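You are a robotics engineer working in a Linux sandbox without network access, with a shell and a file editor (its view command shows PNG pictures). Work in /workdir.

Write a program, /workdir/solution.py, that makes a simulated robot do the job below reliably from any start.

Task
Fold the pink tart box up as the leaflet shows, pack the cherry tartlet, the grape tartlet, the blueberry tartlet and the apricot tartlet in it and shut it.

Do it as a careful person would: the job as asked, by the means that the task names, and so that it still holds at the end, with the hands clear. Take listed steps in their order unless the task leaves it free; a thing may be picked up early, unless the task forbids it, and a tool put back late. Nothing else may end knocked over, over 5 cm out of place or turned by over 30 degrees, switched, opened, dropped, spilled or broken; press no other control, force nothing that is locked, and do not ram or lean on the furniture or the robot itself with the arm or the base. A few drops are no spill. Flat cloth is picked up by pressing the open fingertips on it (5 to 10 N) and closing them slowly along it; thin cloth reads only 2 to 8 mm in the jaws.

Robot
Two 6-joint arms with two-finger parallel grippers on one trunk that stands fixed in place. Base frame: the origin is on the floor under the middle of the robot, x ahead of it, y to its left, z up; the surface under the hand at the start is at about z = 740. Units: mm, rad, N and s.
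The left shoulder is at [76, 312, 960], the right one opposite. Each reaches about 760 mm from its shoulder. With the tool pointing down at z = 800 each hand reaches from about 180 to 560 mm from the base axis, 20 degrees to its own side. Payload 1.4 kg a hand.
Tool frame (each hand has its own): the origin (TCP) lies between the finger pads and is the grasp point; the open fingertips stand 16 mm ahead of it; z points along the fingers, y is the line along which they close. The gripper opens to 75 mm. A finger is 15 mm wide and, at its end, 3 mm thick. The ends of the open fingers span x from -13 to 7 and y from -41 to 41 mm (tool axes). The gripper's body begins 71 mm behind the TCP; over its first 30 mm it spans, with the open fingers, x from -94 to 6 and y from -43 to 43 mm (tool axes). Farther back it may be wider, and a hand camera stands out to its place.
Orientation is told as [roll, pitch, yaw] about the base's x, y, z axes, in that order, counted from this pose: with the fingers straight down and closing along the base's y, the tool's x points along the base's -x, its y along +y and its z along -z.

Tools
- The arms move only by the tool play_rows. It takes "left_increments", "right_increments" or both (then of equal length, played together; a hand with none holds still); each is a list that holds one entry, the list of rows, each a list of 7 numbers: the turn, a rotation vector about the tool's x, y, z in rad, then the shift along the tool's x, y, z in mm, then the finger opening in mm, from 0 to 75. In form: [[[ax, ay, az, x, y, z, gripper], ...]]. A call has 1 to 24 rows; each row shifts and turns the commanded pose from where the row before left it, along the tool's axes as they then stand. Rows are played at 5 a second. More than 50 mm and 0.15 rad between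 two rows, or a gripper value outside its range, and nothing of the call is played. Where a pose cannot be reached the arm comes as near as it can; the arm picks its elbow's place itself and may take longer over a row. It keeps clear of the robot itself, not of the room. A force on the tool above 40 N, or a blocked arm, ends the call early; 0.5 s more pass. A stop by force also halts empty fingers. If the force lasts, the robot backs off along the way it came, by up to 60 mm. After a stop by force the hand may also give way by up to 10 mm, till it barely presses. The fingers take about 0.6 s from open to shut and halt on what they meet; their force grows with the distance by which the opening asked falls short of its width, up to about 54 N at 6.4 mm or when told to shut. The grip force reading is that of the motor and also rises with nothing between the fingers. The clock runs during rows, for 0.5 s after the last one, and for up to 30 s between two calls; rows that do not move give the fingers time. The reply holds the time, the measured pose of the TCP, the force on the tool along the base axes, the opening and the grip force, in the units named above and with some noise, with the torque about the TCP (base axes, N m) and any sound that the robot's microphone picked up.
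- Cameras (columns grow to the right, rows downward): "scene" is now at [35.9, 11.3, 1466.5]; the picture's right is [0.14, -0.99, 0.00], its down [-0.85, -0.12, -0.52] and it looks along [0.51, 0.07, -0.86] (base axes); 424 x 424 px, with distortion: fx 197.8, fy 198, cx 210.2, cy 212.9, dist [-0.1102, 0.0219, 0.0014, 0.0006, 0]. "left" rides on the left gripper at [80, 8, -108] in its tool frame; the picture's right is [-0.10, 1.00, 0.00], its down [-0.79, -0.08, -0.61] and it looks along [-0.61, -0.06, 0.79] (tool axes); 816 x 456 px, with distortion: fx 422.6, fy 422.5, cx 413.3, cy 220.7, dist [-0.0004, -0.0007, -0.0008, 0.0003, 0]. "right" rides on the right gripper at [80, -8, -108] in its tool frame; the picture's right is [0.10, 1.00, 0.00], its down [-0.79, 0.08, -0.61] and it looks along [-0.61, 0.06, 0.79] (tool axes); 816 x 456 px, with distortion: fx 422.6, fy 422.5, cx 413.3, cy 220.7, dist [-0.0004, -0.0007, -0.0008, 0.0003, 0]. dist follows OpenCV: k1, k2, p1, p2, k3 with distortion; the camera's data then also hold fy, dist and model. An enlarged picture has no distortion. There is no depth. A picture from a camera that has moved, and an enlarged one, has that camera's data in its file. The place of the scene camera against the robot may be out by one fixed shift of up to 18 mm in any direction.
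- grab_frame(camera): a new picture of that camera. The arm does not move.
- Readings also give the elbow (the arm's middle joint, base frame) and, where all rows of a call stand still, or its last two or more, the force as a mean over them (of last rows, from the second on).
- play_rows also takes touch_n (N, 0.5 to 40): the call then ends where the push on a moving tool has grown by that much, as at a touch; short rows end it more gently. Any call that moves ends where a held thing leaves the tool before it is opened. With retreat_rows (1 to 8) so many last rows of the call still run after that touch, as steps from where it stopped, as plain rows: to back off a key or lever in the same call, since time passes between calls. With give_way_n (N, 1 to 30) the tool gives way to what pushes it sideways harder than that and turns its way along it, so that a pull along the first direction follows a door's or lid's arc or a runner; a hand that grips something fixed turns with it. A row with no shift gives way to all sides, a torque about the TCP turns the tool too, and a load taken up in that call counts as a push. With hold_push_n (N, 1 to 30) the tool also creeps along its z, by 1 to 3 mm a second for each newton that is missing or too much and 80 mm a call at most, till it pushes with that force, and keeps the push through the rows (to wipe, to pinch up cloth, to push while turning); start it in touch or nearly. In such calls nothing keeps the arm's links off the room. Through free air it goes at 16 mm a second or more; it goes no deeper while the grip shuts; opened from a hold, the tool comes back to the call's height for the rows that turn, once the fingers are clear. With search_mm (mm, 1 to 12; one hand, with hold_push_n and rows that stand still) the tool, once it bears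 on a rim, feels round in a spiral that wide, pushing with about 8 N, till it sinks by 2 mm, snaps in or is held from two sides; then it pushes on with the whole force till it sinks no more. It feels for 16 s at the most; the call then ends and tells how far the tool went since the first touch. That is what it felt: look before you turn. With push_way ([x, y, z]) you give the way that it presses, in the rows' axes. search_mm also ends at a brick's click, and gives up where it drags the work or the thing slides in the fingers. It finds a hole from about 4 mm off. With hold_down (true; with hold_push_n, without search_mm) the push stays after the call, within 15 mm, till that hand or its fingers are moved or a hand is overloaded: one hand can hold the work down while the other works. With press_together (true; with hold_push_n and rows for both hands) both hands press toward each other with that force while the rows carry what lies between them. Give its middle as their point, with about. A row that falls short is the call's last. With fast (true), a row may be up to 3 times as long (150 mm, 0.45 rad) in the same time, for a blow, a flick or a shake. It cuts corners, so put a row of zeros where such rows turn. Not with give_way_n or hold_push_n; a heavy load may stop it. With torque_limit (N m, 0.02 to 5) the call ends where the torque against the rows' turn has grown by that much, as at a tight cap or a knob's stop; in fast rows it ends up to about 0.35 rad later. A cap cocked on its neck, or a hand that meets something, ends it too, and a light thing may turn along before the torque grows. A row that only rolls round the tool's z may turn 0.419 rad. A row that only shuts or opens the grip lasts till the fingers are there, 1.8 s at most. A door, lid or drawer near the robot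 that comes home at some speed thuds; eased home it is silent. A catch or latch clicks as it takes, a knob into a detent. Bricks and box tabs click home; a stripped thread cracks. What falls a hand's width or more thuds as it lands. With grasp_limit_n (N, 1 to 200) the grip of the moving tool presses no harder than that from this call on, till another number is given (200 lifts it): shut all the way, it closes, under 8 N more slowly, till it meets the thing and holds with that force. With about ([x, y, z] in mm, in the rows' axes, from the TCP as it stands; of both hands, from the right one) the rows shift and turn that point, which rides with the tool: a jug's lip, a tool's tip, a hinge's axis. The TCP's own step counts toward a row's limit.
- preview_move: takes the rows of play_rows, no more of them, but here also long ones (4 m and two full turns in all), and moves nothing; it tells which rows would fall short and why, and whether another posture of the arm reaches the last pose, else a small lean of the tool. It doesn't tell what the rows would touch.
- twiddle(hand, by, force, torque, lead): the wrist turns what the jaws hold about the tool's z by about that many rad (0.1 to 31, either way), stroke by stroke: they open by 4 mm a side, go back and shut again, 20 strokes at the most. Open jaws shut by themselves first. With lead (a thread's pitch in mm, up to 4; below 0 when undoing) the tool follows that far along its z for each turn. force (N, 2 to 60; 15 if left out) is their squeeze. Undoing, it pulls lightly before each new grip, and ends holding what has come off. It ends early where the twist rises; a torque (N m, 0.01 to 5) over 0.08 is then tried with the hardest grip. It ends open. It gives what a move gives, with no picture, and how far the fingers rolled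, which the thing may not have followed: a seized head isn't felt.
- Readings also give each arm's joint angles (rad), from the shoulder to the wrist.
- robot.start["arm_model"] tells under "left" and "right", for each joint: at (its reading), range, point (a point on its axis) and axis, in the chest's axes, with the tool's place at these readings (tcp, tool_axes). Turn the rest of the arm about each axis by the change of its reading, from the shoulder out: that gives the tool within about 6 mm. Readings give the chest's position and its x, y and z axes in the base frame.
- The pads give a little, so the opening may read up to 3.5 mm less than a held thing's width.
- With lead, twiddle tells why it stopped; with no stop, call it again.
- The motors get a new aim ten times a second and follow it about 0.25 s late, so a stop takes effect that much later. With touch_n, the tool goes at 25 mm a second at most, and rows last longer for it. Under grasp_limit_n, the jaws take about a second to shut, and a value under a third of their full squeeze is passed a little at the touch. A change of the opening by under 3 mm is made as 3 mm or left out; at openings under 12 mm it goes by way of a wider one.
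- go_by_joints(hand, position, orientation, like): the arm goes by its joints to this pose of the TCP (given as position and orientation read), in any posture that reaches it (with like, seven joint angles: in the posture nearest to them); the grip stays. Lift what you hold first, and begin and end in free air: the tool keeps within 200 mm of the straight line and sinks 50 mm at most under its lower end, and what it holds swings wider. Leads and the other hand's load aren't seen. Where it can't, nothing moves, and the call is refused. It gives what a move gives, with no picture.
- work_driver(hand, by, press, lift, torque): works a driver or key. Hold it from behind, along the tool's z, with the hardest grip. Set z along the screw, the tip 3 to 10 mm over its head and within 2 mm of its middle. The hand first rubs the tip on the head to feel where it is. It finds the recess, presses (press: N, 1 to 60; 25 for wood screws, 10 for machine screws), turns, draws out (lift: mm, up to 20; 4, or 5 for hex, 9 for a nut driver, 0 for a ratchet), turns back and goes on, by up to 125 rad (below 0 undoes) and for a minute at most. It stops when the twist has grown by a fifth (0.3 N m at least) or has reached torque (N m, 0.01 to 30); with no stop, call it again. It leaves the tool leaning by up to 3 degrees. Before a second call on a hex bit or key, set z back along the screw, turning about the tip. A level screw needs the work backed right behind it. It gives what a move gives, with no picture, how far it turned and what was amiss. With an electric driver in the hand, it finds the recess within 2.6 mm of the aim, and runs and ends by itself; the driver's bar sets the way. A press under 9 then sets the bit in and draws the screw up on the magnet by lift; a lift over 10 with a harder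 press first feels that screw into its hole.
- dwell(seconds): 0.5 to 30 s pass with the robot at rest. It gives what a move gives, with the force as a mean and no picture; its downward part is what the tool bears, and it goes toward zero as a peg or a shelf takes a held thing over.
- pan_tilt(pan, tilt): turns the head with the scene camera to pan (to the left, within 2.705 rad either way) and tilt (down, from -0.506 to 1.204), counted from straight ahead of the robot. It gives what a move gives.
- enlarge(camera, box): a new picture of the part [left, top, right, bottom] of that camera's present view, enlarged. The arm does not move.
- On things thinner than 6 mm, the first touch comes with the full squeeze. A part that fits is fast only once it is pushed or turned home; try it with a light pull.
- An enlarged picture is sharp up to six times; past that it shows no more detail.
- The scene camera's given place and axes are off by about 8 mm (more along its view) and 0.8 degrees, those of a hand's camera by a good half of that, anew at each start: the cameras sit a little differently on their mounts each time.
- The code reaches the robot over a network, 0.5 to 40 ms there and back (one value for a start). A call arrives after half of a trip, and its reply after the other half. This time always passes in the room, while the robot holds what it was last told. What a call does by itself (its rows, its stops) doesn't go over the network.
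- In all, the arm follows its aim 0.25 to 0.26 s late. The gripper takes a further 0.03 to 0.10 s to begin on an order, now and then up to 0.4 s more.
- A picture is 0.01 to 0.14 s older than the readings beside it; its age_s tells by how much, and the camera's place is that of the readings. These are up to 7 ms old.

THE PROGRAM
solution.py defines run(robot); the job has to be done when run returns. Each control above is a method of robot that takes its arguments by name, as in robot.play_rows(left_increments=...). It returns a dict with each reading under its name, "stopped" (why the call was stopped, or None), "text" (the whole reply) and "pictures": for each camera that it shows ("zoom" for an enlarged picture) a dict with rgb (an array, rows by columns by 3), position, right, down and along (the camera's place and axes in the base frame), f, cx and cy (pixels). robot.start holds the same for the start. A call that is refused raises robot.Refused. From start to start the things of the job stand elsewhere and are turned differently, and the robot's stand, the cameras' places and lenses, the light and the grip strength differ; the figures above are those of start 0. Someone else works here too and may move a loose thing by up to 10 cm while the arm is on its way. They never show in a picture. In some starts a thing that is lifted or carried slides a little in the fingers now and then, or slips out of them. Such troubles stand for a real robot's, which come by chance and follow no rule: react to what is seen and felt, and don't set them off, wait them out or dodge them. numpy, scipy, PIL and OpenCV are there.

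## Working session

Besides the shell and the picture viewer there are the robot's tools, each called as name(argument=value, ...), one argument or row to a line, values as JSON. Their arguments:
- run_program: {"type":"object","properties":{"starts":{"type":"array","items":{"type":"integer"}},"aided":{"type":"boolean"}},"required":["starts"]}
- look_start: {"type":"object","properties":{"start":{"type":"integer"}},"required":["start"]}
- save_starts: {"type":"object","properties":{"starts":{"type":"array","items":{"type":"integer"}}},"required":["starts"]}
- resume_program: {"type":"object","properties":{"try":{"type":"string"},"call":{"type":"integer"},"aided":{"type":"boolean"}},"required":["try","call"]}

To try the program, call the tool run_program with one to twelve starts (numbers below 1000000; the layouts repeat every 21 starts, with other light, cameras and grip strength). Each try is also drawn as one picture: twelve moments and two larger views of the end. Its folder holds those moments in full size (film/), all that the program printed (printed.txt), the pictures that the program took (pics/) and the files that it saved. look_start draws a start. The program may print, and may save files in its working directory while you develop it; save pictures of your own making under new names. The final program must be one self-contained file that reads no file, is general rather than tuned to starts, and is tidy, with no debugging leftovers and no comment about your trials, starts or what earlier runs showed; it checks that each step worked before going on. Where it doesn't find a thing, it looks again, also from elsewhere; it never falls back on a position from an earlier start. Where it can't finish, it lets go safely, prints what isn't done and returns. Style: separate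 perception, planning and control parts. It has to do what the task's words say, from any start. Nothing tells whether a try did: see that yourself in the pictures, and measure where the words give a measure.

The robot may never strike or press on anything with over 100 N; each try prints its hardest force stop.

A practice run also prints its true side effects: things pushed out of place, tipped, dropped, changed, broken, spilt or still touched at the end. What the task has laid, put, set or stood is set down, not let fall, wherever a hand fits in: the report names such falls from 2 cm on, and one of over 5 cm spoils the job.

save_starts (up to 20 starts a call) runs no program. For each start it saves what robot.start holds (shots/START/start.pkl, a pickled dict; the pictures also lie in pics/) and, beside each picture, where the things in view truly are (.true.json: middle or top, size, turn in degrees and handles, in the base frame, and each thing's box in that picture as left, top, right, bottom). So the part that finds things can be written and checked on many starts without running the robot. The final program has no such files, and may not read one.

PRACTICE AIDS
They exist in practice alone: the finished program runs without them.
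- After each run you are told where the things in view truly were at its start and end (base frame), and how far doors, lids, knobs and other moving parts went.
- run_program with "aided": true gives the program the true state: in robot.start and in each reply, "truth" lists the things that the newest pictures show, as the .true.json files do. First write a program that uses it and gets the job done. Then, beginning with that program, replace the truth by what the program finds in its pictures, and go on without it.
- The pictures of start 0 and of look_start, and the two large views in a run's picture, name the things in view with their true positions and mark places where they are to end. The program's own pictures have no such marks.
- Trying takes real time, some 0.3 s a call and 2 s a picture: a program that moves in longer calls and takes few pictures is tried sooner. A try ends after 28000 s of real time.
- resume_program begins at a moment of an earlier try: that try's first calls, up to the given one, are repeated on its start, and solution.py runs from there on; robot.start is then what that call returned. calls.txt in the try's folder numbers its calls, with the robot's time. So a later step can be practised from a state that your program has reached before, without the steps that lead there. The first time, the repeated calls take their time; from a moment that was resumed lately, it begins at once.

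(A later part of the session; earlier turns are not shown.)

```bash
cd /workdir; cat src/c_planning.py
```

```text
# ======================================================================================
# Planning
# ======================================================================================

CREASE_STRENGTH = 1.2e-3
WIDEST = 75.0
LEVEL, SLIDING = -0.03, 0.92


class Step:
    """A waypoint: the tool's true pose, the opening, the force to push with, and the speed (mm/s) to get there."""

    def __init__(self, tool, opening=None, push=(0, 0, 0), speed=100.0, rows=1, point=TIP, twist=(0, 0, 0)):
        self.tool, self.opening, self.speed, self.rows, self.point = tool, opening, speed, rows, point
        self.push = np.r_[push, twist + cross(tool[:3, :3] @ (point - TIP), vec(*push)) / 1000]


def pointing(frame, place, z, x, point=TIP):
    """The pose that has a point of the tool at a place, with the tool's axes as given, all in a frame."""
    rotation = axes(z, x)
    return frame @ pose(rotation, np.asarray(place, float) - rotation @ point)


def rest_after(bend):
    """The angle to which a crease springs back from a bend."""
    return 0.6 * max(bend - 0.3, 0.0)


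def bend_for(rest):
    return min(rest / 0.6 + 0.3, np.pi)


def crease_moment(crease, bend, rest):
    """N m that hold a crease at a bend."""
    length = np.linalg.norm(PANELS[crease].outline[0] - PANELS[crease].outline[-1])
    return CREASE_STRENGTH * length * np.clip((bend - rest) / (bend_for(rest) - rest), 0, 1)


def in_steps(openings, first):
    """Openings changed only by steps that the gripper makes."""
    made = []
    for opening in openings:
        if abs(opening - first) > 1.5:
            first += np.sign(opening - first) * max(abs(opening - first), 3.1)
        first = float(np.clip(first, 0, WIDEST))
        made.append(first)
    return made


def widest_foot(width, rest):
    """How far inside a crease one fingertip can stand while the other clears the panel's edge."""
    return min(WIDEST - 4.5 - width * np.cos(rest) - CARD / 2 * np.sin(rest), width + 7)


def plan_tilt(width, rest, foot, steepest):
    """Rows of (tilt, opening) of a hand that lifts a low panel whose edge sticks to the pad."""
    tilts = np.linspace(LEVEL, min(steepest, 0.64), 5)[1:]
    slants = np.arcsin(np.minimum((width * np.sin(rest) + foot * np.sin(tilts) - 2 * tilts) / width, 1))
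    return [(tilt, foot * np.cos(tilt) + width * np.cos(slant)) for tilt, slant in zip(tilts, slants) if slant < 1.15]


def plan_fold(width, rest, foot, bend, steepest):
    """Rows of (tilt, opening, angle of the panel, lever) that fold a raised panel towards the foot, up to a bend.

    At first the panel's edge sticks to the pad and the hand tilts with it.  Once it stands steeply enough to the pad,
    it slides up it until the two lie flush; from there on the fingertip presses its face.
    """
    hinge, tilt, rows = vec(foot, -CARD / 2), LEVEL, []
    height, freed = width * np.sin(rest) - 0.5, None
    for angle in np.arange(rest, bend, 0.01):
        along, normal = vec(np.cos(angle), np.sin(angle)), vec(np.sin(angle), -np.cos(angle))
        edge = point = hinge + width * along + CARD / 2 * normal
        if freed is None and angle - tilt > (SLIDING + 0.1 if tilt < steepest else SLIDING):
            freed = angle, tilt
            peak = max(tilt, np.arcsin(min(0.6 * width / foot, 0.58)))
        if freed is None:
            if tilt >= steepest:
                break
            tilt, lever = np.arctan2(edge[1], edge[0]) - np.arcsin((height - 2 * (angle - rest)) / np.linalg.norm(edge)), width
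        elif angle < np.pi / 2 + peak:
            tilt, lever = np.interp(angle, [freed[0], np.pi / 2 + peak], [freed[1], peak]), width
        else:
            lever = foot * np.sin(peak)
            point = hinge + lever * along + CARD / 2 * normal
            tilt = np.arctan2(point[1], point[0])
            if (edge - CARD * normal) @ unit(point) < 1:
                break
        rows.append((tilt, point @ [np.cos(tilt), np.sin(tilt)], angle, lever))
    chosen = rows[:1]
    for row in rows:
        if chosen[-1][1] - row[1] > 3.1 and row[2] - chosen[-1][2] > 0.1 or row[2] - chosen[-1][2] > 0.3 or row is rows[-1]:
            chosen.append(row)
    return chosen


class Pinch:
    """Poses of a hand astride a crease: x runs outwards from the crease, z up from the table.

    The foot is the fingertip that stands inside the crease; a tilt raises the other one.
    """

    def __init__(self, poses, crease, along, side):
        panel = PANELS[crease]
        origin = panel.pivot * [1, 1, 0] + np.abs(panel.axis) * along
        self.frame, self.side = poses[panel.parent] @ pose(axes(EZ, cross(EZ, panel.axis)), origin), side

    def foot(self, opening):
        return TIP - self.side * EY * opening / 2

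    def tool(self, tilt, opening, x, z):
        return pointing(self.frame, (x, 0, z), (np.sin(tilt), 0, -np.cos(tilt)), self.side * EY, self.foot(opening))

    def step(self, tilt, opening, x, z=3.5, press=0.0, moment=0.0, grip=None, speed=300.0, rows=1, outwards=0.0):
        """grip is the opening asked for, where that is not the one expected."""
        return Step(self.tool(tilt, opening, x, z), opening if grip is None else grip, outwards * self.frame[:3, 0] - press * EZ, speed, rows,
                    self.foot(opening), -moment * self.frame[:3, 1])


def leaning(forwards, sideways=0.0, roll=0.0):
    """The hand's turn in box axes when it leans towards the front wall and towards the robot."""
    return turn(-EX * forwards) @ turn(-EY * sideways) @ turn(EZ * roll) @ POINTING_DOWN


def finger_points(opening, sides=(1, -1)):
    """Points along the edges of the fingers."""
    z = np.arange(-62, 15.1, 1.0)
    back = np.interp(z, (-62, -35, 0, 12.3, 15), (-60, -42.2, -19.3, -8.7, -7))
    thick = np.interp(z, (-62, -10, 15), (27, 6.4, 2.2))
    return np.vstack([np.c_[x + 0 * z, side * (opening / 2 + y + 0 * z), z]
                      for side in sides for x in (6.5, back) for y in (0, thick)])


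def hand_points():
    """Points along the edges of the shut fingers and of the gripper's body."""
    return np.vstack([finger_points(0), [(x, y, z) for x in (-94, 6) for y in (-43, 43) for z in range(-130, -70)]])


def touching(poses, name, spot, rotation, points, tip=TIP, gap=0.0):
    """The tool's pose with its tip over a spot of a panel's outer face, and the fingers that far from the face."""
    tool = pose(rotation, apply(poses[name], (*spot, 0)) - rotation @ tip)
    local = apply(np.linalg.inv(poses[name]) @ tool, points)
    depth = local[PANELS[name].outside(local) < 0, 2].max()
    return pose(position=-poses[name][:3, 2] * (depth + gap)) @ tool


def astride(box, side, angle, along, height, lean, way):
    """The pose of a hand whose jaws stand either side of a side wall that is at an angle.

    The hand leans towards the front wall; way tells whether its camera is on that side (1) or not (-1).
    """
    outward = np.sign(PANELS[side].middle[0]) * EX
    return pointing(fold(box, {side: angle})[side], (HALF_WIDTH + height) * outward + (0, along, CARD / 2),
                    -np.cos(lean) * outward - np.sin(lean) * EY, way * EY)


def plan_ear(box, angles, ear, rotation, bend):
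    """Steps that bring the shut fingers down outside an ear, that push it round, and that let it spring back."""
    panel, rest, radius = PANELS[ear], angles[ear], 42.0
    spot = np.sign(panel.middle) * (HALF_WIDTH + 24, 83.5 + radius)

    def step(angle, gap=0.0, pushing=False):
        poses = fold(box, {**angles, ear: angle})
        tool = touching(poses, ear, spot, box[:3, :3] @ rotation, finger_points(0), gap=gap)
        force = crease_moment(ear, angle, rest) * 1000 / radius if pushing else 0.0
        return Step(tool, 0, force * poses[ear][:3, 2], speed=70)

    first, back = step(rest, 9), max(rest, rest_after(bend))
    last = step(back, 5)
    return ([Step(pose(position=EZ * 50) @ first.tool, 0), first],
            [step(angle, pushing=True) for angle in np.linspace(rest, bend, 11)],
            [*(step(angle) for angle in np.linspace(bend, back, 5)[1:-1]), last, Step(pose(position=EZ * 50) @ last.tool)])


def plan_sweep(box, angles, side, rotation, bend):
    """Steps in which the shut fingers push a side wall round its crease from its rest to a bend."""
    rest, lever, steps = angles[side], 37.0, []
    spot = np.sign(PANELS[side].middle[0]) * (HALF_WIDTH + lever), -20
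    for angle in np.linspace(rest, bend, int(abs(bend - rest) * lever / 9) + 2):
        poses = fold(box, {**angles, side: angle})
        tool = touching(poses, side, spot, box[:3, :3] @ rotation, finger_points(0))
        tool[2, 3] += max(TABLE + 3.5 - apply(tool, TIP)[2], 0)
        steps.append(Step(tool, 0, crease_moment(side, angle, rest) * 1000 / lever * poses[side][:3, 2], speed=70))
    return steps


def plan_raise(box, angles, bend):
    """Steps in which the shut fingers come in under the inner wall's end and lift the front wall by it; the card curls a little."""
    rest, steps = angles["front"], []
    for share in np.linspace(0, 1, 12):
        wall, curl = max(rest, 0.27) + share * (bend - max(rest, 0.27)), min(0.08 + 0.5 * share, 0.2)
        poses = fold(box, {"front": wall, "rim": angles["rim"] + curl, "inner": angles["inner"] + curl})
        tool = touching(poses, "inner", (-45, 175 + 4 * share), box[:3, :3] @ leaning(0.82), finger_points(0))
        steps.append(Step(tool, 0, crease_moment("front", wall, rest) * 1000 / 95 * poses["front"][:3, 2], 70))
    entry = pose(position=box[:3, 1] * 14) @ steps[0].tool
    return [Step(entry @ pose(position=-40 * EZ), 0, speed=60), Step(entry, 0, speed=50), *steps]


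def plan_roll(box, angles):
    """Steps that push the front wall up and roll the inner wall over, with the other finger behind the front wall."""
    front, doubled = angles["front"], angles["rim"] + angles["inner"]

    def step(wall, bend, tilt, lever):
        rim = min(max(0.55 * bend, bend - 0.5), 1.71)
        poses = fold(np.eye(4), {"front": wall, "rim": rim, "inner": bend - rim})
        rotation = leaning(tilt, 0.4 * np.clip(bend - 1.2, 0, 1))
        tip = apply(touching(poses, "inner", (0, 142.5 + lever), rotation, finger_points(0, [-1])), TIP)
        inward = crease_moment("inner", bend / 2, doubled / 2) * 1000 / (lever + 4) * poses["inner"][:3, 2]
        outside = (apply(poses["front"], np.linspace((0, HALF_LENGTH, 0), (0, 137, 0))) - tip) @ rotation
        opening = min(outside[outside[:, 2] < 0, 1].max(initial=30 * (wall < 1.5)) + np.interp(bend, (1.5, 2), (5, 2)), 60)
        lacking = crease_moment("front", wall, front) * 1000 - cross(tip - PANELS["front"].pivot, inward)[0]
        finger = TIP - EY * opening / 2
        return Step(box @ pose(rotation, tip - rotation @ finger), opening,
                    box[:3, :3] @ (inward + poses["front"][:3, 2] * max(lacking, 0) / 45), 70, 1, finger)

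    stages = np.array([(0, 0, 62, 32), (66, 42, 62, 32), (80, 50, 58, 32), (88, 66, 47, 32), (89, 88, 31, 33),
                       (88, 110, 16, 36), (88, 130, 5, 40), (89, 154, 0, 41)], float)
    stages[:, :3] = np.maximum(np.radians(stages[:, :3]), (front, doubled, 0))
    steps = [step(*stage) for stage in np.array([np.interp(np.arange(0, 7.1, 0.5), range(8), column) for column in stages.T]).T]
    for planned, opening in zip(steps, in_steps([planned.opening for planned in steps], steps[0].opening)):
        planned.opening = opening
    return [Step(steps[0].tool @ pose(position=-25 * EZ), steps[0].opening), *steps]


def plan_carry(box, angles, back, lid):
    """Steps of a hand that holds the far wing by its corner, which turns in the jaws, and swings the lid up."""
    steps = []
    for share in np.linspace(0, 1, 15):
        state = {**angles, "back": angles["back"] + share * (back - angles["back"]), "lid": angles["lid"] + share * (lid - angles["lid"])}
        wing = fold(box, state)["far wing"]
        lean = np.interp(state["back"] + state["lid"], (0.3, 1.6), (0, 0.45))
        rotation = box[:3, :3] @ leaning(lean, 0, np.pi / 2)
        steps.append(Step(pose(rotation, apply(wing, (77 + 28, -255, CARD / 2)) - rotation @ (TIP - 9 * EZ)), speed=70))
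    return steps


def plan_lower(box, angles):
    """Steps in which the shut fingers push the lid near its end: first the back wall goes home, then the lid comes down.

    They slide towards its crease all the while, so that their friction presses the box onto the table.
    """
    stages = np.array([(0, 0, 150, 0.6), (1.25, 0.1, 146, 0.7), (1.58, 0.3, 132, 0.7), (1.58, 0.75, 118, 0.6), (1.56, 1.2, 104, 0.5)])
    stages[:, :2] = np.maximum(stages[:, :2], (angles["back"], angles["lid"]))
    steps = []
    for back, lid, lever, lean in np.array([np.interp(np.arange(0, 4.1, 0.2), range(5), column) for column in stages.T]).T:
        poses = fold(box, {**angles, "back": back, "lid": lid})
        steps.append(Step(touching(poses, "lid", (0, -135.5 - lever), box[:3, :3] @ leaning(-lean, 0.3), hand_points()),
                          0, poses["lid"][:3, 2], 70))
    return steps


def on_lid(box, angles, rise, lever, force=1.5):
    """The step that has the right hand's shut fingers on the lid, which slopes up at an angle."""
    poses = fold(box, {**angles, "back": np.pi / 2, "lid": np.pi / 2 - rise})
    return Step(touching(poses, "lid", (0, -135.5 - lever), box[:3, :3] @ leaning(-0.45, 0.3), finger_points(0)),
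                0, force * poses["lid"][:3, 2], 50)


def plan_tuck(box, angles, rise, lever, deeper):
    """Pairs of steps: first the backs of the left fingers bend the flap in, then they guide it while the right ones take the lid down."""
    rotation, heel = box[:3, :3] @ leaning(0.72, 0, -np.pi / 2), vec(-19.3, 0, 0)

    def left(y, z, force):
        return Step(pose(rotation, apply(box, (0, y, z)) - rotation @ heel), 60, -force * box[:3, 1], 50, point=heel)

    bending = []
    for flap in np.linspace(min(angles["flap"], 1.5) - 0.15, np.pi / 2 + rise - 0.17 + deeper / 41, 6):
        edge = apply(fold(np.eye(4), {"back": np.pi / 2, "lid": np.pi / 2 - rise, "flap": flap})["flap"], (0, -340, 0))
        bending.append((left(edge[1], max(edge[2] + 4, 82), 4 * max(flap - angles["flap"], 0)), on_lid(box, angles, rise, lever, 2.5)))
    return bending, [(left(y - deeper, 82, 3), on_lid(box, angles, lower, lever, force))
                     for y, lower, force in ((71, 0.35, 6), (72.5, 0.28, 9), (74, 0.21, 10), (76, 0.16, 11))]


PLACES = ((29, 29), (-35, 28), (-30, -35), (35, -37))
PAD = vec(-3, 0, 2)
RELEASED, CARRIED, GENTLE = 58.0, 65.0, 3.5
HAND_CAMERA = [(x, y, z) for x in (60, 102) for y in (-15, 8, 31) for z in (-95, -125)]
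HAND_HULL = HAND_CAMERA + [(102, y, -145) for y in (-15, 31)] + [(x, y, z) for x in (-94, 0) for y in (-82, 82) for z in (-95, -110)]
TRUNK_FRONT = 158.0


def at_tartlet(rim, lean, heading, above=0.0):
    """The pose with a tartlet's rim between the pads, or that far above; the hand leans back from a heading."""
    rotation = turn(EZ * heading) @ turn(-EY * lean) @ POINTING_DOWN
    return pose(rotation, rim + EZ * above - rotation @ PAD)


def viewing(rim, lean, heading):
    """The pose above a tartlet from which the hand's camera has it in full view."""
    return at_tartlet(rim - 60 * lean * turn(EZ * heading)[:, 0], lean, heading, 55)


def clears_trunk(tool):
    """Whether the hand's body and its camera stay ahead of the robot's trunk."""
    return apply(tool, HAND_HULL)[:, 0].min() > TRUNK_FRONT


def room_around(tool, opening, poses, rims):
    """How far the fingers and the hand's camera stay from the box's walls and from the tartlets."""
    points = apply(tool, np.vstack([finger_points(opening)[::2], HAND_CAMERA]))

    def distance(a, b):
        return np.where((a > 0) & (b > 0), np.hypot(a, b), np.maximum(a, b)).min()

    walls = []
    for name in HINGES:
        local = apply(np.linalg.inv(poses[name]), points)
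        walls.append(distance(PANELS[name].outside(local), np.abs(local[:, 2] - CARD / 2) - CARD / 2) + 2)
    return min(walls + [distance(np.linalg.norm(points[:, :2] - rim[:2], axis=1) - TART_RADIUS, points[:, 2] - rim[2]) for rim in rims])
```

```bash
cd /workdir; sed -n 1,400p src/e_job.py
```

```text
# ======================================================================================
# The job
# ======================================================================================

PARKED = {hand: pose(turn([0, -0.1, 0]) @ POINTING_DOWN, (230, s * 430, 950)) for hand, s in (("left", 1), ("right", -1))}
VIEWS = {"right": [((-90, -60, 190), (0.2, 0.05, -1), (-1, 0, 0)), ((-60, -60, 100), (0.1, 0.1, -1), (-1, 0, 0)),
                   ((-40, 0, 70), (0.3, 0.2, -1), (-0.3, -1, 0)), ((-60, -20, 70), (0.1, 0.3, -1), (-0.5, 1, 0))],
         "left": [((-70, 120, 190), (0.3, -0.4, -1), (-1, 0.3, 0)), ((-40, 100, 100), (0.3, -0.3, -1), (-1, 0.3, 0)),
                  ((-40, 70, 70), (0.3, -0.5, -1), (0, 1, 0)), ((-60, 80, 70), (0.4, -0.3, -1), (-1, -0.4, 0))]}
WORK_PLACE, PACKING_PLACE = (397, -188), (380, -125)
SURVEYS = [at_tartlet(vec(*place), lean, heading) for place, lean, heading in (
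    ((265, 240, 990), -0.05, 0), ((330, 180, 980), -0.05, -0.2), ((400, 150, 930), 0, -0.3), ((380, 330, 960), 0, 0), ((330, 40, 900), 0, -0.7))]
HEAD_TARGETS = ((400, -40), (400, -300), (400, 300))
SIDES, WINGS = ("near side", "far side"), ("near wing", "far wing")
FRONT_EARS, BACK_EARS = ("far front ear", "near front ear"), ("near back ear", "far back ear")

EAR_SCANS = [scan(([ear], -0.9, 1.9)) for ear in FRONT_EARS + BACK_EARS]
LOCKED = dict.fromkeys(("front", "rim", "inner"), np.pi / 2)

# What the head looks at to check a task: a point on the box's long axis, a radius round it, and the creases to scan.
AT_BASE = 20, 190, []
AT_SIDES = 0, 190, [scan(([side], 0, 2)) for side in SIDES] + EAR_SCANS
AT_EARS = 0, 180, EAR_SCANS
AT_FRONT = 10, 180, [scan((["front"], 0, 1.06), (["rim", "inner"], 0.03, 1.25)) + [LOCKED]] + EAR_SCANS[2:]
AT_BACK_EARS = -30, 170, EAR_SCANS[2:]
AT_WINGS = -190, 190, [scan(([crease], 0, 2)) for crease in (*WINGS, "flap")]
AT_LID = -70, 230, [scan((["back"], 0.03, 1.65), (["lid"], -0.04, 1.65))]
AT_WHOLE = -70, 260, []


class Job:
    def __init__(self, robot):
        self.motion = Motion(robot)
        self.arms, self.tracker = self.motion.arms, self.motion.tracker
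        self.eyes = Eyes(robot, self.arms, self.tracker)
        self.loose, self.packed, self.vacated = {}, {}, []
        self.calibrated, self.rim_pressed = set(), False

    def tasks(self):
        """Each task's words, its action, the test that it is done, and the view that this test goes by."""
        def above(angle, *creases):
            return min(self.angle(crease) for crease in creases) > angle

        return [("lay the blank ready", self.get_ready, lambda: len(self.calibrated) == 2, AT_BASE),
                ("raise the side walls", self.raise_sides, lambda: above(1.47, *SIDES), AT_SIDES),
                ("turn in the front ears", self.turn_front_ears, lambda: above(1.2, *FRONT_EARS), AT_EARS),
                ("raise the front wall", self.raise_front, lambda: above(0.65, "front"), AT_FRONT),
                ("lock the front wall", self.lock_front, lambda: self.rim_pressed and self.tracker.is_locked(), AT_FRONT),
                ("turn in the back ears", self.turn_back_ears, lambda: above(1.2, *BACK_EARS), AT_BACK_EARS),
                ("fold the lid's flap and wings", self.fold_wings, lambda: above(0.88, "flap") and above(1.5, *WINGS), AT_WINGS),
                ("raise the back wall", self.raise_back, lambda: above(0.3, "back"), AT_LID),
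                ("pack the tartlets", self.pack_all, lambda: len(self.packed) == len(TARTLETS), AT_WHOLE),
                ("shut the lid", self.shut, lambda: self.angle("back", "lid") > 3.05, AT_LID)]

    def carry_out(self, words, act, is_done, view):
        for _ in range(4):
            if is_done():
                return
            try:
                act()
            except Failed as trouble:
                print(f"Trying to {words}: {trouble}.")
                self.withdraw()
            self.survey(view)
        if not is_done():
            raise Failed("it did not work in four tries")

    # ---- common moves and looks ----

    def at(self, place, z, x, point=TIP):
        return pointing(self.tracker.box(), place, z, x, point)

    def angle(self, *creases):
        return sum(self.tracker.angles()[crease] for crease in creases)

    def is_parked(self, hand):
        return np.linalg.norm(self.motion.aim(hand)[:3, 3] - PARKED[hand][:3, 3]) < 50

    def park(self, hand):
        if not self.is_parked(hand):
            top = np.vstack(outlines(self.tracker.panels()))[:, 2].max() - TABLE
            self.motion.travel(hand, PARKED[hand], clear=np.clip(top + 20, 75, 190 if hand == "right" else 110))

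    def recover(self, hand):
        """After a move that was cut short: let go, rise, and make the commanded pose known again."""
        self.motion.get_clear(hand, min(WIDEST, self.arms[hand].opening + 20))

    def withdraw(self):
        """Take both hands off the work; one that holds it down goes last."""
        for hand in sorted(HANDS, key=lambda hand: self.arms[hand].push.any()):
            if not self.is_parked(hand):
                self.recover(hand)
        self.tracker.disturb(10, 0.06)

    def look(self, hand, scans=()):
        if self.eyes.look(hand, scans) < 0.55:
            raise Failed("the box does not look as expected")

    def survey(self, view):
        """With both hands out of the way, look at the box from the head."""
        for hand in HANDS:
            self.park(hand)
        self.tracker.disturb(4, 0.03)
        if self.eyes.wide is None or self.eyes.look_from_head(*view) < 0.65:
            self.find_box(view)
        for crease in HELD_BY_TABS if self.tracker.is_locked() else ():
            self.tracker.expect(crease, np.pi / 2, 0.012)

    def find_box(self, view):
        for target in HEAD_TARGETS:
            self.eyes.turn_head(target)
            if self.eyes.find_box() and self.eyes.look_from_head(-70, 300, view[2]) > 0.4 and self.eyes.look_from_head(*view) > 0.55:
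                return
        raise Failed("the box was not found")

    # ---- getting ready ----

    def get_ready(self):
        for hand in HANDS:
            self.motion.jump(hand, self.motion.posture(hand, PARKED[hand]))
        self.find_box(AT_BASE)
        self.calibrate("right")
        self.slide_blank(WORK_PLACE)
        self.park("right")
        self.calibrate("left")

    def calibrate(self, hand):
        """Learn an arm's errors from several views of the box."""
        for k, view in enumerate(VIEWS[hand]):
            self.motion.travel(hand, self.at(*view), WIDEST)
            self.look(hand) if k else self.eyes.check_mount(hand)
        self.calibrated.add(hand)

    def is_near(self, goal, within):
        return max(np.linalg.norm(self.tracker.box()[:2, 3] - goal), 180 * abs(self.tracker.get("box")[5])) < within

    def slide_blank(self, goal, within=10):
        """Draw the flat box over the table by two fingertips pressed on its base."""
        motion = self.motion
        for attempt in range(6):
            if self.is_near(goal, within * (1 if attempt < 3 else 2)):
                return
            way, twist = vec(*goal, TABLE) - self.tracker.box()[:3, 3], np.clip(-self.tracker.get("box")[5], -0.5, 0.5)
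            first, above = (self.at((0, -62, z), -EZ, -EX) for z in (3, 14))
            last = pose(position=1.25 * way + 4 * unit(way)) @ turn_about(self.tracker.box()[:3, 3], EZ * twist) @ first
            motion.travel("right", above, WIDEST)
            motion.move("right", Step(first, speed=30), Step(first, push=-8 * EZ, rows=3),
                        Step(first, push=4 * unit(way) - 9 * EZ), Step(last, push=5 * unit(way) - 9 * EZ, speed=70, rows=2))
            self.let_go("right")
            self.park("right")
            self.find_box(AT_BASE)
        raise Failed("the box could not be drawn into reach")

    def move_box(self, goal, within):
        """Move the box by one of its raised side walls."""
        motion = self.motion
        for attempt in range(4):
            if self.is_near(goal, within * (1 if attempt < 2 else 2)):
                return
            self.park("left")
            box, there = self.tracker.box(), pose(position=(*goal, TABLE))
            self.grip_side("near side" if box[0, 3] > 370 else "far side", np.pi / 2, 10)
            tool = there @ np.linalg.inv(box) @ motion.aim("right")
            motion.move("right", Step(tool, speed=60))
            motion.settle("right", tool, 2)
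            self.leave_side()
            way, twist = (there - box)[:2, 3], -self.tracker.get("box")[5]
            self.tracker.disturb(3 + 0.1 * np.linalg.norm(way), 0.04 + 0.2 * abs(twist), (*way, twist))
            motion.travel("right", self.at(*VIEWS["right"][0]), WIDEST)
            self.look("right")
        raise Failed("the box could not be moved into reach")

    # ---- folding with one hand ----

    def pinch_side(self, crease, along):
        """Which way round the right hand stands at a crease, and how far it can tilt there."""
        def room(tool):
            q = self.motion.posture("right", tool)
            return -1 if q is None else self.arms["right"].chain.margin(q)

        pinches = [Pinch(self.tracker.panels(), crease, along, side) for side in (1, -1)]
        pinch = max(pinches, key=lambda pinch: min(room(pinch.tool(0, WIDEST, -22, 78)), room(pinch.tool(0.45, 55, -32, 3))))
        steps = {tilt: pinch.step(tilt, 45, -32, press=21) for tilt in np.arange(0.4, 0.85, 0.02)}
        tilts = [tilt for tilt, step in steps.items() if room(step.tool) > 0.13
                 and (tilt < 0.47 or self.arms["right"].effort(self.motion.posture("right", step.tool), step.push) < 1.12)]
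        if not tilts:
            raise Failed(f"the {crease} is out of reach")
        return pinch.side, tilts[-1]

    def prise(self, pinch, width, steepest, hooked):
        """Pinch a flat panel by its edge against a fingertip near its crease, and tilt it up before it can creep out.

        That fingertip holds by friction, or is hooked into the crease.
        """
        motion, arm, press, top = self.motion, self.arms["right"], 24, min(steepest, 0.75)
        opening = min(WIDEST, width + 17)
        motion.move("right", pinch.step(-0.05, opening, -11, 14, speed=60), pinch.step(-0.06, opening, -11, 2, speed=20),
                    pinch.step(-0.06, opening, -11, press=press, moment=-0.3, rows=3))
        motion.move("right", pinch.step(-0.06, width + 6, -8, press=press, moment=-0.3, grip=0, rows=8), grasp_limit_n=19)
        if hooked and arm.opening > width - 1:
            x = self.foot_at(pinch) + arm.opening - width
            motion.move("right", pinch.step(-0.06, width - 2, x, press=11, moment=-0.3, grip=width - 6, rows=3),
                        pinch.step(-0.06, width - 2, x, press=21, moment=-0.3, grip=width - 6, rows=3), grasp_limit_n=25)
        opening, x = arm.opening, self.foot_at(pinch)
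        motion.move("right", self.eased(pinch, top, opening, x, 4, 22, grip=opening - 12, rows=round(top / 0.125)), grasp_limit_n=19)
        self.leave(pinch, top, x, 19)

    def eased(self, pinch, *place, **more):
        """A step whose push leans outwards as far as is needed for the wrist to bear it."""
        steps = [pinch.step(*place, **more, outwards=force) for force in np.arange(0, 3.1, 0.5)]
        q = self.motion.posture("right", steps[0].tool)
        return next((step for step in steps if q is None or self.arms["right"].effort(q, step.push) < 1), steps[-1])

    def foot_at(self, pinch):
        return apply(np.linalg.inv(pinch.frame) @ self.motion.tool("right"), pinch.foot(self.arms["right"].opening))[0]

    def tilt_up(self, pinch, width, rest, bend, steepest):
        """Take a low panel lightly by its edge and tilt it up, while the jaws follow it, but not beyond a bend.

        The stroke is brisk, for the fingertips creep on the card; under a light grip the jaws follow but slowly.
        """
        motion, arm, press, foot = self.motion, self.arms["right"], 20, widest_foot(width, rest)
        force, closing = (4.5, 1.15) if rest < 0.5 else (8.5, 3.5)
        motion.move("right", *self.descent(pinch, LEVEL, foot), pinch.step(LEVEL, WIDEST, -foot, press=press, rows=3))
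        motion.move("right", pinch.step(LEVEL, WIDEST - 5, -foot, press=press, grip=WIDEST - 22, rows=6), grasp_limit_n=force)
        x, tilt, opening, steps = self.foot_at(pinch), LEVEL, arm.opening, []
        for tilt, gap in plan_tilt(width, rest, opening - width * np.cos(rest), steepest):
            least = width * np.cos(min(bend, 2.3) - tilt) - x * np.cos(tilt)
            rows, opening = max(2, round((opening - gap) / closing)), gap
            steps.append(self.eased(pinch, tilt, max(gap, least), x + 4 * tilt, press=press + 3 * tilt, grip=max(gap - 12, least), rows=rows))
        motion.move("right", *steps)
        motion.call("dwell", seconds=1.5)
        self.leave(pinch, tilt, self.foot_at(pinch), press)

    def fold_over(self, pinch, crease, width, rest, bend, steepest):
        """Take a panel that stands well off the table, and fold it as far towards a bend as the hand can."""
        motion, press, foot = self.motion, 18, widest_foot(width, rest)
        motion.move("right", *self.descent(pinch, LEVEL, foot), pinch.step(LEVEL, WIDEST, -foot, press=press, rows=3))
        rows = plan_fold(width, rest, foot, bend, steepest)
        motion.move("right", *(pinch.step(tilt, gap, -foot, press=press, grip=grip,
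                                          moment=crease_moment(crease, angle, rest) * (1 + foot * np.cos(angle) / lever))
                               for (tilt, gap, angle, lever), grip in zip(rows[1:], in_steps([row[1] for row in rows[1:]], WIDEST))),
                    grasp_limit_n=200)
        motion.call("dwell", seconds=4)
        back = [pinch.step(tilt, gap + 6, -foot, press=press) for tilt, gap, angle, _ in rows[-2::-2] if angle > 1.9]
        if back:
            motion.move("right", *back)
        self.leave(pinch, rows[-1][0] if not back else 0.5, -foot, press)

    def descent(self, pinch, tilt, foot):
        return [pinch.step(tilt, WIDEST, 5 - foot, 18, speed=70), pinch.step(tilt, WIDEST, 3 - foot, 9, speed=30),
                pinch.step(tilt, WIDEST, -foot, 3, speed=20)]

    def ascent(self, pinch, tilt, x):
        return [pinch.step(tilt, WIDEST, x, 6, rows=2), pinch.step(tilt, WIDEST, x + 3, 16), pinch.step(0, WIDEST, x + 3, 70, speed=120)]

    def leave(self, pinch, tilt, x, press):
        """Let a panel spring back while the foot still holds the card down, then rise."""
        opening = self.arms["right"].opening
        self.motion.move("right", pinch.step(tilt, opening + 6, x, press=press, grip=min(WIDEST, opening + 16), rows=2),
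                         pinch.step(tilt / 2, WIDEST, x, press=press, rows=3), *self.ascent(pinch, tilt / 2, x), grasp_limit_n=200)

    def crease(self, crease, along, width, wanted, enough, loose=False):
        """Bend a panel in stages until it rests at about the wanted angle.  A loose box is drawn back when it has strayed."""
        scans, before = (), -1.0
        for stroke in range(16):
            if loose:
                self.move_box(WORK_PLACE, 26)
            side, steepest = self.pinch_side(crease, along)
            self.motion.travel("right", Pinch(self.tracker.panels(), crease, along, side).tool(0, WIDEST, -22, 78), WIDEST)
            self.look("right", scans)
            rest, pinch = max(self.angle(crease), 0), Pinch(self.tracker.panels(), crease, along, side)
            if rest > enough:
                return
            try:
                if rest < (0.25 if rest < before + 0.02 and stroke % 2 else 0.14):
                    self.prise(pinch, width, steepest, rest > 0.06 or stroke % 3 == 0)
                elif rest < 0.75:
                    self.tilt_up(pinch, width, rest, bend_for(wanted - 0.12), steepest)
                else:
                    self.fold_over(pinch, crease, width, rest, bend_for(wanted - 0.12), steepest)
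            except Failed as trouble:
                print(f"Folding the {crease}: {trouble}.")
                self.recover("right")
            self.tracker.disturb(6, 0.04)
            scans, before = [scan(([crease], max(rest - 0.3, 0), 2.1))], rest
        raise Failed(f"the {crease} does not stay up")

    def fold_wings(self):
        if self.angle("flap") < 0.92:
            self.crease("flap", -25, 41.5, 1.12, 0.92, loose=True)
        for wing in WINGS:
            if self.angle(wing) < 1.55:
                self.crease(wing, -230, 41.3, 1.7, 1.55, loose=True)

    # ---- folding with both hands ----

    def placed(self, place, rotation, point=TIP):
        return self.tracker.box() @ pose(rotation, np.asarray(place, float) - rotation @ point)

    def hold(self, hand, place, rotation):
        """Press the card onto the table with shut fingers."""
        above, down = (self.placed((*place, z), rotation) for z in (16, 3))
        self.motion.travel(hand, above, 0)
        self.motion.move(hand, Step(down, speed=30), Step(down, push=-20 * EZ, rows=4))

    def let_go(self, hand):
        tool = self.motion.tool(hand)
        self.motion.move(hand, Step(pose(position=EZ * 3) @ tool, rows=3), Step(pose(position=EZ * 75) @ tool))

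    def press_side(self, side, rotation):
        """Sweep a raised side wall over with the right hand's shut fingers and press its crease."""
        motion, outward = self.motion, np.sign(PANELS[side].middle[0]) * EX
        motion.travel("right", self.placed((HALF_WIDTH + 50) * outward + (0, -20, 75), rotation), 0)
        self.look("right")
        steps = plan_sweep(self.tracker.box(), self.tracker.angles(), side, rotation, 2.78)
        first = self.shifted(steps[0].tool, 10 * outward)
        motion.move("right", Step(self.shifted(first, 40 * EZ)), Step(first, speed=70))
        reached = motion.follow("right", steps, 24, 4)
        motion.call("dwell", seconds=4)
        motion.retrace("right", steps[-9:len(reached)])
        tool = motion.aim("right")
        motion.move("right", Step(self.shifted(tool, 14 * outward)), Step(self.shifted(tool, 20 * outward + 50 * EZ)))
        self.tracker.expect(side, 1.62, 0.12)
        self.tracker.disturb(8, 0.06)

    def raise_sides(self):
        low = [side for side in SIDES if self.angle(side) < 1.0]
        if low:
            self.hold("left", (0, 168), leaning(0.5))
            for side in low:
                self.crease(side, 0, 48.8, 1.63, 1.1)
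            self.let_go("left")
            self.park("right")
        self.hold("left", (0, 60), leaning(0.55, 0.2))
        for side, rotation in zip(SIDES, (leaning(-0.15, 0.2, -1.2), leaning(-0.2, 0.15))):
            if self.angle(side) < 1.5:
                self.press_side(side, rotation)
        self.let_go("left")

    def side_pose(self, side, angle, along, height=14):
        return astride(self.tracker.box(), side, angle, along, height, -0.3, 1)

    def grip_side(self, side, angle, along):
        """Take a side wall between the right hand's jaws and hold it at an angle."""
        self.motion.travel("right", self.side_pose(side, angle, along, 75), 50)
        self.motion.move("right", Step(self.side_pose(side, angle, along), speed=70))
        self.motion.settle("right", self.side_pose(side, angle, along), 2)
        self.motion.squeeze("right", 0, 30, 7)
        self.tracker.expect(side, angle, 0.05)
        self.tracker.disturb(3, 0.03)

    def leave_side(self):
        tool = self.motion.aim("right")
        self.motion.move("right", Step(tool, rows=2))
        self.motion.squeeze("right", 40)
        self.motion.move("right", Step(pose(position=EZ * 70) @ tool))

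    def turn_ear(self, hand, ear, rotation):
        def plan():
            return plan_ear(self.tracker.box(), self.tracker.angles(), ear, rotation, 2.65)

        self.motion.travel(hand, plan()[0][0].tool, 0)
        self.look(hand)
        approach, push, leave = plan()
        self.motion.move(hand, *approach)
        self.motion.follow(hand, push, 10)
        self.motion.call("dwell", seconds=3)
        self.motion.move(hand, *leave)
        self.tracker.expect(ear, 1.55, 0.15)
        self.tracker.disturb(2, 0.02)

    def turn_front_ears(self):
        self.move_box(WORK_PLACE, 22)
        for ear, rotation in zip(FRONT_EARS, (leaning(0.55, 0.35), leaning(0.5, 0, -0.6))):
            if self.angle(ear) < 1.25:
                self.grip_side(PANELS[ear].parent, 1.5, -45)
                self.turn_ear("left", ear, rotation)
                self.leave_side()
                self.tracker.expect(PANELS[ear].parent, 1.55, 0.06)

    def turn_back_ears(self):
        self.move_box(WORK_PLACE, 26)
        self.park("right")
        self.hold("left", (0, 12), leaning(0.48, 0.2))
        for ear, rotation in zip(BACK_EARS, (leaning(-0.3, 0, -0.8), leaning(-0.4, 0.2))):
            if self.angle(ear) < 1.25:
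                self.turn_ear("right", ear, rotation)
        self.let_go("left")

    def shifted(self, tool, way):
        """A pose moved by a way that is told in box axes."""
        return pose(position=self.tracker.box()[:3, :3] @ way) @ tool

    def look_at_start(self, hand, plan, above=70):
        """Look from above the start of a plan, and plan anew."""
        self.motion.travel(hand, self.shifted(plan()[0].tool, EZ * above), plan()[0].opening)
        self.look(hand)
```

```bash
cd /workdir; sed -n 401,790p src/e_job.py
```

```text
        return plan()

    def back_out(self, steps):
        """Take the left hand back through steps and away from the front wall."""
        self.motion.retrace("left", steps)
        tool = self.motion.aim("left")
        self.motion.move("left", Step(self.shifted(tool, vec(0, 50, 3))), Step(self.shifted(tool, vec(0, 50, 80))))

    def raise_front(self):
        """The right hand lifts the box by a side wall, so that the left one gets under the inner wall's end."""
        motion = self.motion
        self.move_box(WORK_PLACE, 24)
        self.grip_side("near side", np.pi / 2, 0)
        steps = self.look_at_start("left", lambda: plan_raise(self.tracker.box(), self.tracker.angles(), 1.5))
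        low = motion.aim("right")
        motion.move("left", steps[0])
        motion.move("right", Step(pose(position=EZ * 64) @ low, speed=60))
        motion.follow("left", steps[1:3], 10, 3)
        motion.move("right", Step(low, speed=60), Step(low, push=-12 * EZ, rows=3))
        motion.follow("left", steps[3:-1], 10)
        motion.follow("left", steps[-1:], 10, 3)
        motion.call("dwell", seconds=3)
        tool = motion.aim("left")
        motion.move("left", Step(self.shifted(tool, vec(0, 50, -10))), Step(self.shifted(tool, vec(20, 130, -10))))
        self.leave_side()
        self.tracker.expect("front", 0.82, 0.15)

    def seat_tabs(self, hand):
        """Squeeze the doubled front wall flat and stroke it downwards, till the tabs click into their slots."""
        motion, arm = self.motion, self.arms[hand]

        def at_height(height):
            return pose(position=EZ * (TABLE + height - apply(motion.tool(hand), TIP)[2])) @ motion.tool(hand)

        for attempt in range(3):
            if attempt:
                motion.squeeze(hand, 16)
                motion.follow(hand, [Step(at_height(21), speed=30)], 6, 3)
            for force in (12, 22, 35, 50):
                motion.squeeze(hand, 0, force, 6)
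                print('squeeze', force, arm.opening, arm.grip_force, self.R.tr(True))
                if arm.opening < 11:
                    break
            motion.squeeze(hand, 0, 5, 4)
            if arm.grip_force > 17:
                motion.squeeze(hand, 13)
                motion.squeeze(hand, 0, 12, 6)
            with contextlib.suppress(Failed):
                motion.move(hand, Step(motion.tool(hand), push=-10 * EZ, rows=2), *[Step(at_height(9), push=-(18 + 2 * attempt) * EZ, rows=3)] * 2)
            motion.move(hand, Step(motion.tool(hand), push=-6 * EZ, rows=2))
            if motion.clicks:
                break
        motion.squeeze(hand, 30)

    def roll_front(self):
        """The left hand rolls the inner wall over the front ears, while the right one holds the box down."""
        motion = self.motion
        self.move_box(WORK_PLACE, 22)
        self.hold("right", (0, -35), leaning(-0.35))
        steps = self.look_at_start("left", lambda: plan_roll(self.tracker.box(), self.tracker.angles()))
        motion.move("left", Step(steps[0].tool, speed=60))
        reached = motion.follow("left", steps, 12, 7)
        if len(reached) == len(steps):
            self.seat_tabs("left")
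            motion.move("left", *(Step(self.placed((0, 83, z), leaning(0, 0.4)), rows=2) for z in (12, 80)))
            for crease in HELD_BY_TABS:
                self.tracker.expect(crease, np.pi / 2, 0.04)
        else:
            self.back_out(steps[len(reached) // 2:len(reached) + 1])
        self.let_go("right")

    def press_rim(self):
        """Press the rim down with both fingertips, so that the tabs go home."""
        motion = self.motion
        for attempt in range(3):
            if attempt:
                motion.travel("right", self.placed((0, 83, 75), leaning(0)), 45)
                motion.move("right", Step(self.placed((0, 83, 25), leaning(0)), speed=60))
                self.seat_tabs("right")
            motion.travel("right", self.at((0, 80, 106), -EZ, -EY, TIP * EZ), WIDEST)
            self.look("right")
            above, down = (self.at((0, 80, z), -EZ, -EY, TIP * EZ) for z in (62, 52))
            motion.move("right", Step(above, speed=70))
            motion.settle("right", above)
            for force in (10, 20, 28):
                motion.move("right", Step(down, push=-force * EZ, rows=4))
                if motion.clicks and force > 10:
                    break
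            self.let_go("right")
            if motion.clicks:
                return
        print("The front wall's tabs were not heard to click.")

    def lock_front(self):
        if not self.tracker.is_locked():
            self.motion.clicks = 0
            self.roll_front()
            self.survey(AT_FRONT)
        if self.tracker.is_locked():
            self.press_rim()
            self.rim_pressed = True

    def raise_back(self):
        """Swing the lid and the back wall up by the far wing."""
        motion = self.motion
        self.move_box(WORK_PLACE, 28)
        self.park("right")
        self.hold("left", (-10, 15), leaning(0.5, 0.5, -0.8))
        steps = self.look_at_start("right", lambda: plan_carry(self.tracker.box(), self.tracker.angles(), 1.35, 0.2), 60)
        motion.move("right", Step(steps[0].tool, 30, speed=60))
        motion.settle("right", steps[0].tool)
        motion.squeeze("right", 0, 14, 6)
        for step in steps[1:]:
            with contextlib.suppress(Failed):
                motion.follow("right", [step], 12)
        motion.call("dwell", seconds=3)
        motion.retrace("right", steps[8:])
        motion.squeeze("right", 16)
        tool = motion.aim("right")
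        motion.move("right", Step(tool @ pose(position=-60 * EZ)))
        self.let_go("left")
        self.tracker.expect("back", 0.57, 0.1)

    # ---- packing ----

    def see_tartlets(self, source, middle, span, with_box=False):
        """Note the tartlets that a camera shows within a span of a place; those in the box, in its axes."""
        found = self.eyes.see_tartlets(source, middle, span, with_box)
        for kind, rim in found.items():
            self.loose.pop(kind, None)
            self.packed.pop(kind, None)
            inside = apply(np.linalg.inv(self.tracker.box()), rim)
            if np.abs(inside[:2]).max() < HALF_WIDTH - 18:
                self.packed[kind] = inside
            else:
                self.loose[kind] = rim
        return found

    def search_for(self, kind, hand_first):
        def from_head():
            self.park("left")
            return any(kind in self.see_tartlets("head", middle, span) for middle, span in ((vec(430, 240, TABLE), 300), (box[:3, 3], 220)))

        def from_hand():
            for view in (viewing(apply(box, (0, 0, 70)), 0.5, -0.9), *SURVEYS):
                self.motion.travel("left", view, WIDEST, 110)
                if kind in self.see_tartlets("left", vec(420, 100), 400):
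                    return True
            return False

        box = self.tracker.box()
        if not (from_hand() or from_head() if hand_first else from_head() or from_hand()):
            raise Failed("it was not found")

    def ways_to(self, rim, lean, opening, kind):
        """For each heading at which the left hand can lean so over a tartlet: the room that it has there."""
        chain, poses = self.arms["left"].chain, self.tracker.panels()
        rims = {**self.loose, **{other: apply(poses["base"], place) for other, place in self.packed.items()}}
        others = [place for other, place in rims.items() if other != kind]
        straight, ways = np.arctan2(*(rim - chain.points[0])[1::-1]), {}
        for heading in straight + np.arange(-1.5, 1.51, 0.15):
            tools = at_tartlet(rim, lean, heading), at_tartlet(rim, lean, heading, CARRIED), viewing(rim, lean, heading)
            postures = (self.motion.posture("left", tool) for tool in tools)
            if all(map(clears_trunk, tools)) and all(q is not None and chain.margin(q) > 0.12 and q[2] > 0.45 for q in postures):
                ways[heading] = min(room_around(tools[0], opening, poses, others), 10) - abs(heading - straight)
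        return ways

    def choose_grasp(self, kind, goal):
        """The hand's lean, and its headings when it takes a tartlet and when it sets it down; None if there is no way."""
        choices = []
        for lean in np.arange(-0.4, 0.66, 0.08):
            setting = self.ways_to(goal, lean, RELEASED, kind)
            taking = setting and self.ways_to(self.loose[kind], lean, 70, kind)
            if taking:
                room = min(max(taking.values()), max(setting.values()))
                choices.append((room - 4 * abs(lean), lean, max(taking, key=taking.get), max(setting, key=setting.get)))
        print('  grasp', kind, choices and np.round(max(choices), 2))
        return max(choices)[1:] if choices else None

    def choose_move(self, kind, place):
        """Where a tartlet goes next, and with which grasp: to its place in the box, or first to where another one stood."""
        def in_box():
            return apply(self.tracker.box(), (*place, CARD + TART_HEIGHT))

        free = [spot for spot in self.vacated if all(np.linalg.norm(spot - rim) > 65 for rim in self.loose.values())]
        for goal in (in_box, *(spot.copy for spot in sorted(free, key=lambda spot: abs(spot[0] - 400)))):
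            grasp = self.choose_grasp(kind, goal())
            if grasp:
                return goal, *grasp
        raise Failed("it is out of reach")

    def holds_tartlet(self):
        return self.eyes.carrying and 36 < self.arms["left"].opening < 50

    def take_tartlet(self, kind, lean, heading):
        """Returns whether the tartlet was where it had been seen, and is now held."""
        motion, arm, expected = self.motion, self.arms["left"], self.loose.pop(kind)
        motion.travel("left", viewing(expected, lean, heading), WIDEST)
        for above, span, within in ((24, 140, 28), (0, 60, 8)):
            seen = kind in self.see_tartlets("left", expected, span) and kind in self.loose
            if not seen or np.linalg.norm(self.loose[kind][:2] - expected[:2]) > within or not clears_trunk(at_tartlet(self.loose[kind] + 6 * EX, lean, heading)):
                return False
            expected = self.loose[kind]
            motion.move("left", Step(at_tartlet(expected, lean, heading, above), 72, speed=50))
            motion.settle("left", at_tartlet(expected, lean, heading, above), 1.5, 2)
        motion.squeeze("left", RELEASED)
        for above in (0, 2.5, 5):
            if above:
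                motion.move("left", Step(at_tartlet(expected, lean, heading, above), rows=2))
            for _ in range(5):
                before = arm.opening
                motion.squeeze("left", 0, GENTLE, 7)
                if before - arm.opening < 0.7:
                    break
            print('  held', arm.opening, arm.grip_force, self.R.tart(kind))
            if arm.opening < 47.5:
                break
        self.vacated.append(self.loose.pop(kind))
        self.eyes.carrying = True
        if not self.holds_tartlet():
            raise Failed("the fingers did not close on it")
        return True

    def set_down_tartlet(self, goal, lean, heading):
        """Carry the held tartlet low over the table to where goal tells its rim is to be, and let go of it there."""
        motion = self.motion

        def over_goal(above):
            return at_tartlet(goal(), lean, heading, above)

        lifted, hover = pose(position=EZ * 34) @ motion.aim("left"), over_goal(CARRIED)
        way = np.linalg.norm((hover - lifted)[:2, 3]) + 1
        motion.move("left", Step(lifted, speed=50))
        motion.regain("left")
        motion.move("left", Step(pose(position=-EZ * 10) @ blend(lifted, hover, max(1 - 170 / way, 0)), speed=110),
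                    Step(pose(position=EZ * 4) @ blend(hover, pose(lifted[:3, :3], (*lifted[:2, 3], hover[2, 3])), min(130 / way, 1))), Step(hover, speed=80))
        if not self.holds_tartlet():
            raise Failed("it slipped out of the fingers")
        self.eyes.look("left")
        print('  over', self.R.tart(self.kind))
        motion.move("left", Step(over_goal(24), speed=50))
        motion.settle("left", over_goal(24), 1.5, 3)
        motion.move("left", Step(over_goal(1), speed=30))
        motion.settle("left", over_goal(-1), 2, 2)
        print('  down', self.R.tart(self.kind))
        motion.squeeze("left", RELEASED, GENTLE, 4)
        self.eyes.carrying = False
        motion.move("left", Step(over_goal(25), speed=40), Step(over_goal(55), speed=70),
                    Step(viewing(goal() + 10 * EZ, lean, heading), WIDEST), grasp_limit_n=200)
        self.see_tartlets("left", goal(), 110, with_box=True)
        print('  set', self.R.tart(self.kind))

    def move_tartlet(self, kind, goal, lean, taking, setting):
        """Take a tartlet and set it down; if that is cut short twice, put it back."""
        self.kind = kind
        if not self.take_tartlet(kind, lean, taking):
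            return self.motion.squeeze("left", 72)
        for place, heading in ((goal, setting), (goal, setting), (self.vacated[-1].copy, taking)):
            try:
                return self.set_down_tartlet(place, lean, heading)
            except Failed as trouble:
                if not self.holds_tartlet():
                    raise
                print(f"Carrying the {kind} tartlet: {trouble}.")
        raise Failed("it could not be set down")

    def pack(self, kind, place):
        for attempt in range(7):
            if kind not in self.loose and kind not in self.packed:
                self.search_for(kind, hand_first=attempt % 3 == 2)
            if kind in self.packed:
                return
            move = self.choose_move(kind, place)
            try:
                self.move_tartlet(kind, *move)
            except Failed as trouble:
                print(f"Moving the {kind} tartlet: {trouble}.")
                self.loose.pop(kind, None)
                self.eyes.carrying = False
                self.recover("left")

    def pack_all(self):
        if not self.packed:
            self.move_box(PACKING_PLACE, 14)
            self.park("right")
        for kind, place in zip(TARTLETS, PLACES):
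            try:
                self.pack(kind, place)
            except Failed as trouble:
                print(f"Packing the {kind} tartlet: {trouble}.")
                self.loose.pop(kind, None)

    # ---- shutting ----

    def clamp_box(self):
        """Take the near side wall between the left hand's jaws and press the box onto the table by it."""
        motion = self.motion

        def tool():
            return astride(self.tracker.box(), "near side", np.pi / 2, 40, 33, 0.9, 1)

        motion.travel("left", self.shifted(tool(), vec(0, 25, 45)), 26)
        self.look("left")
        motion.move("left", Step(tool(), speed=60))
        motion.settle("left", tool(), 2)
        motion.squeeze("left", 0, 25, 6)
        motion.move("left", Step(tool(), push=-7 * EZ, rows=3))

    def unclamp_box(self):
        motion, tool = self.motion, self.motion.tool("left")
        motion.move("left", Step(tool, rows=3))
        motion.squeeze("left", 20)
        motion.move("left", Step(self.shifted(tool, vec(0, 25, 28))), Step(self.shifted(tool, vec(0, 110, 40))),
                    Step(self.placed((0, 170, 110), leaning(0.95))))

    def lower_lid(self):
        motion = self.motion
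        self.clamp_box()
        steps = plan_lower(self.tracker.box(), self.tracker.angles())
        motion.travel("right", self.shifted(steps[0].tool, vec(0, -35, 0)), 0, 190)
        reached = motion.follow("right", steps[:14], 10)
        self.unclamp_box()
        if len(reached + motion.follow("right", steps[len(reached):], 10)) < len(steps):
            raise Failed("the lid does not come down")
        self.tracker.expect("back", 1.53, 0.04)
        self.tracker.expect("lid", 1.22, 0.04)
        self.tracker.disturb(6, 0.04, (0, 3, 0))
        self.look("left")

    def lid_rise(self, lever):
        """How steeply the lid slopes up under the right hand's fingers."""
        level = on_lid(self.tracker.box(), self.tracker.angles(), 0, lever).tool
        return np.arcsin(np.clip((apply(self.motion.tool("right"), TIP) - apply(level, TIP))[2] / lever, -1, 1))

    def tuck_flap(self):
        motion, rise, lever = self.motion, 0.43, 100
        for deeper in (0, 3, -2, 6):
            motion.follow("right", [on_lid(self.tracker.box(), self.tracker.angles(), rise, lever)], 6, 2.5)
            self.tracker.expect("lid", np.pi / 2 - self.lid_rise(lever), 0.04)
            first = plan_tuck(self.tracker.box(), self.tracker.angles(), rise, lever, deeper)[0][0][0]
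            motion.move("left", Step(self.shifted(first.tool, vec(0, 30, 0)), 60))
            self.look("left")
            bending, lowering = plan_tuck(self.tracker.box(), self.tracker.angles(), rise, lever, deeper)
            motion.follow_both(bending, 8, 3.5)
            for left, right in lowering:
                motion.play({"left": motion.track_of("left", [left]), "right": motion.track_of("right", [right])}, trimmed=["left"])
                slope = self.lid_rise(lever)
                if slope < 0.225:
                    break
            print('slope', slope)
            motion.move("right", on_lid(self.tracker.box(), self.tracker.angles(), slope, lever, 3))
            motion.move("left", Step(self.shifted(left.tool, vec(0, 60, 10)), rows=4))
            self.tracker.disturb(3, 0.02)
            if slope < 0.235:
                return
        raise Failed("the lid's flap does not go in")

    def press_lid(self):
        motion = self.motion
        steps = [on_lid(self.tracker.box(), self.tracker.angles(), rise, 100, 4) for rise in (0.12, 0.05, -0.02, -0.06)]
        motion.follow("right", steps, 8, 2.5)
        motion.call("dwell", seconds=5)
        motion.move("right", Step(self.shifted(steps[-1].tool, 3 * EZ), rows=3), Step(self.shifted(steps[-1].tool, vec(0, -90, 110))))
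        motion.call("dwell", seconds=5)
        self.tracker.expect("lid", np.pi / 2, 0.04)
        self.tracker.expect("flap", np.pi / 2, 0.04)

    def shut(self):
        if self.angle("back", "lid") < 2.9:
            self.lower_lid()
            self.tuck_flap()
        else:
            self.motion.travel("right", on_lid(self.tracker.box(), self.tracker.angles(), 0.4, 100).tool, 0, 130)
        self.press_lid()


def run(robot):
    job = Job(robot)
    tasks = job.tasks()
    for number, task in enumerate(tasks):
        try:
            job.carry_out(*task)
        except Failed as trouble:
            job.withdraw()
            print(f"Could not {task[0]}: {trouble}.")
            print("Not done: " + "; ".join(words for words, *_ in tasks[number:]) + ".")
            return
    print("The box is folded, packed and shut.")
```

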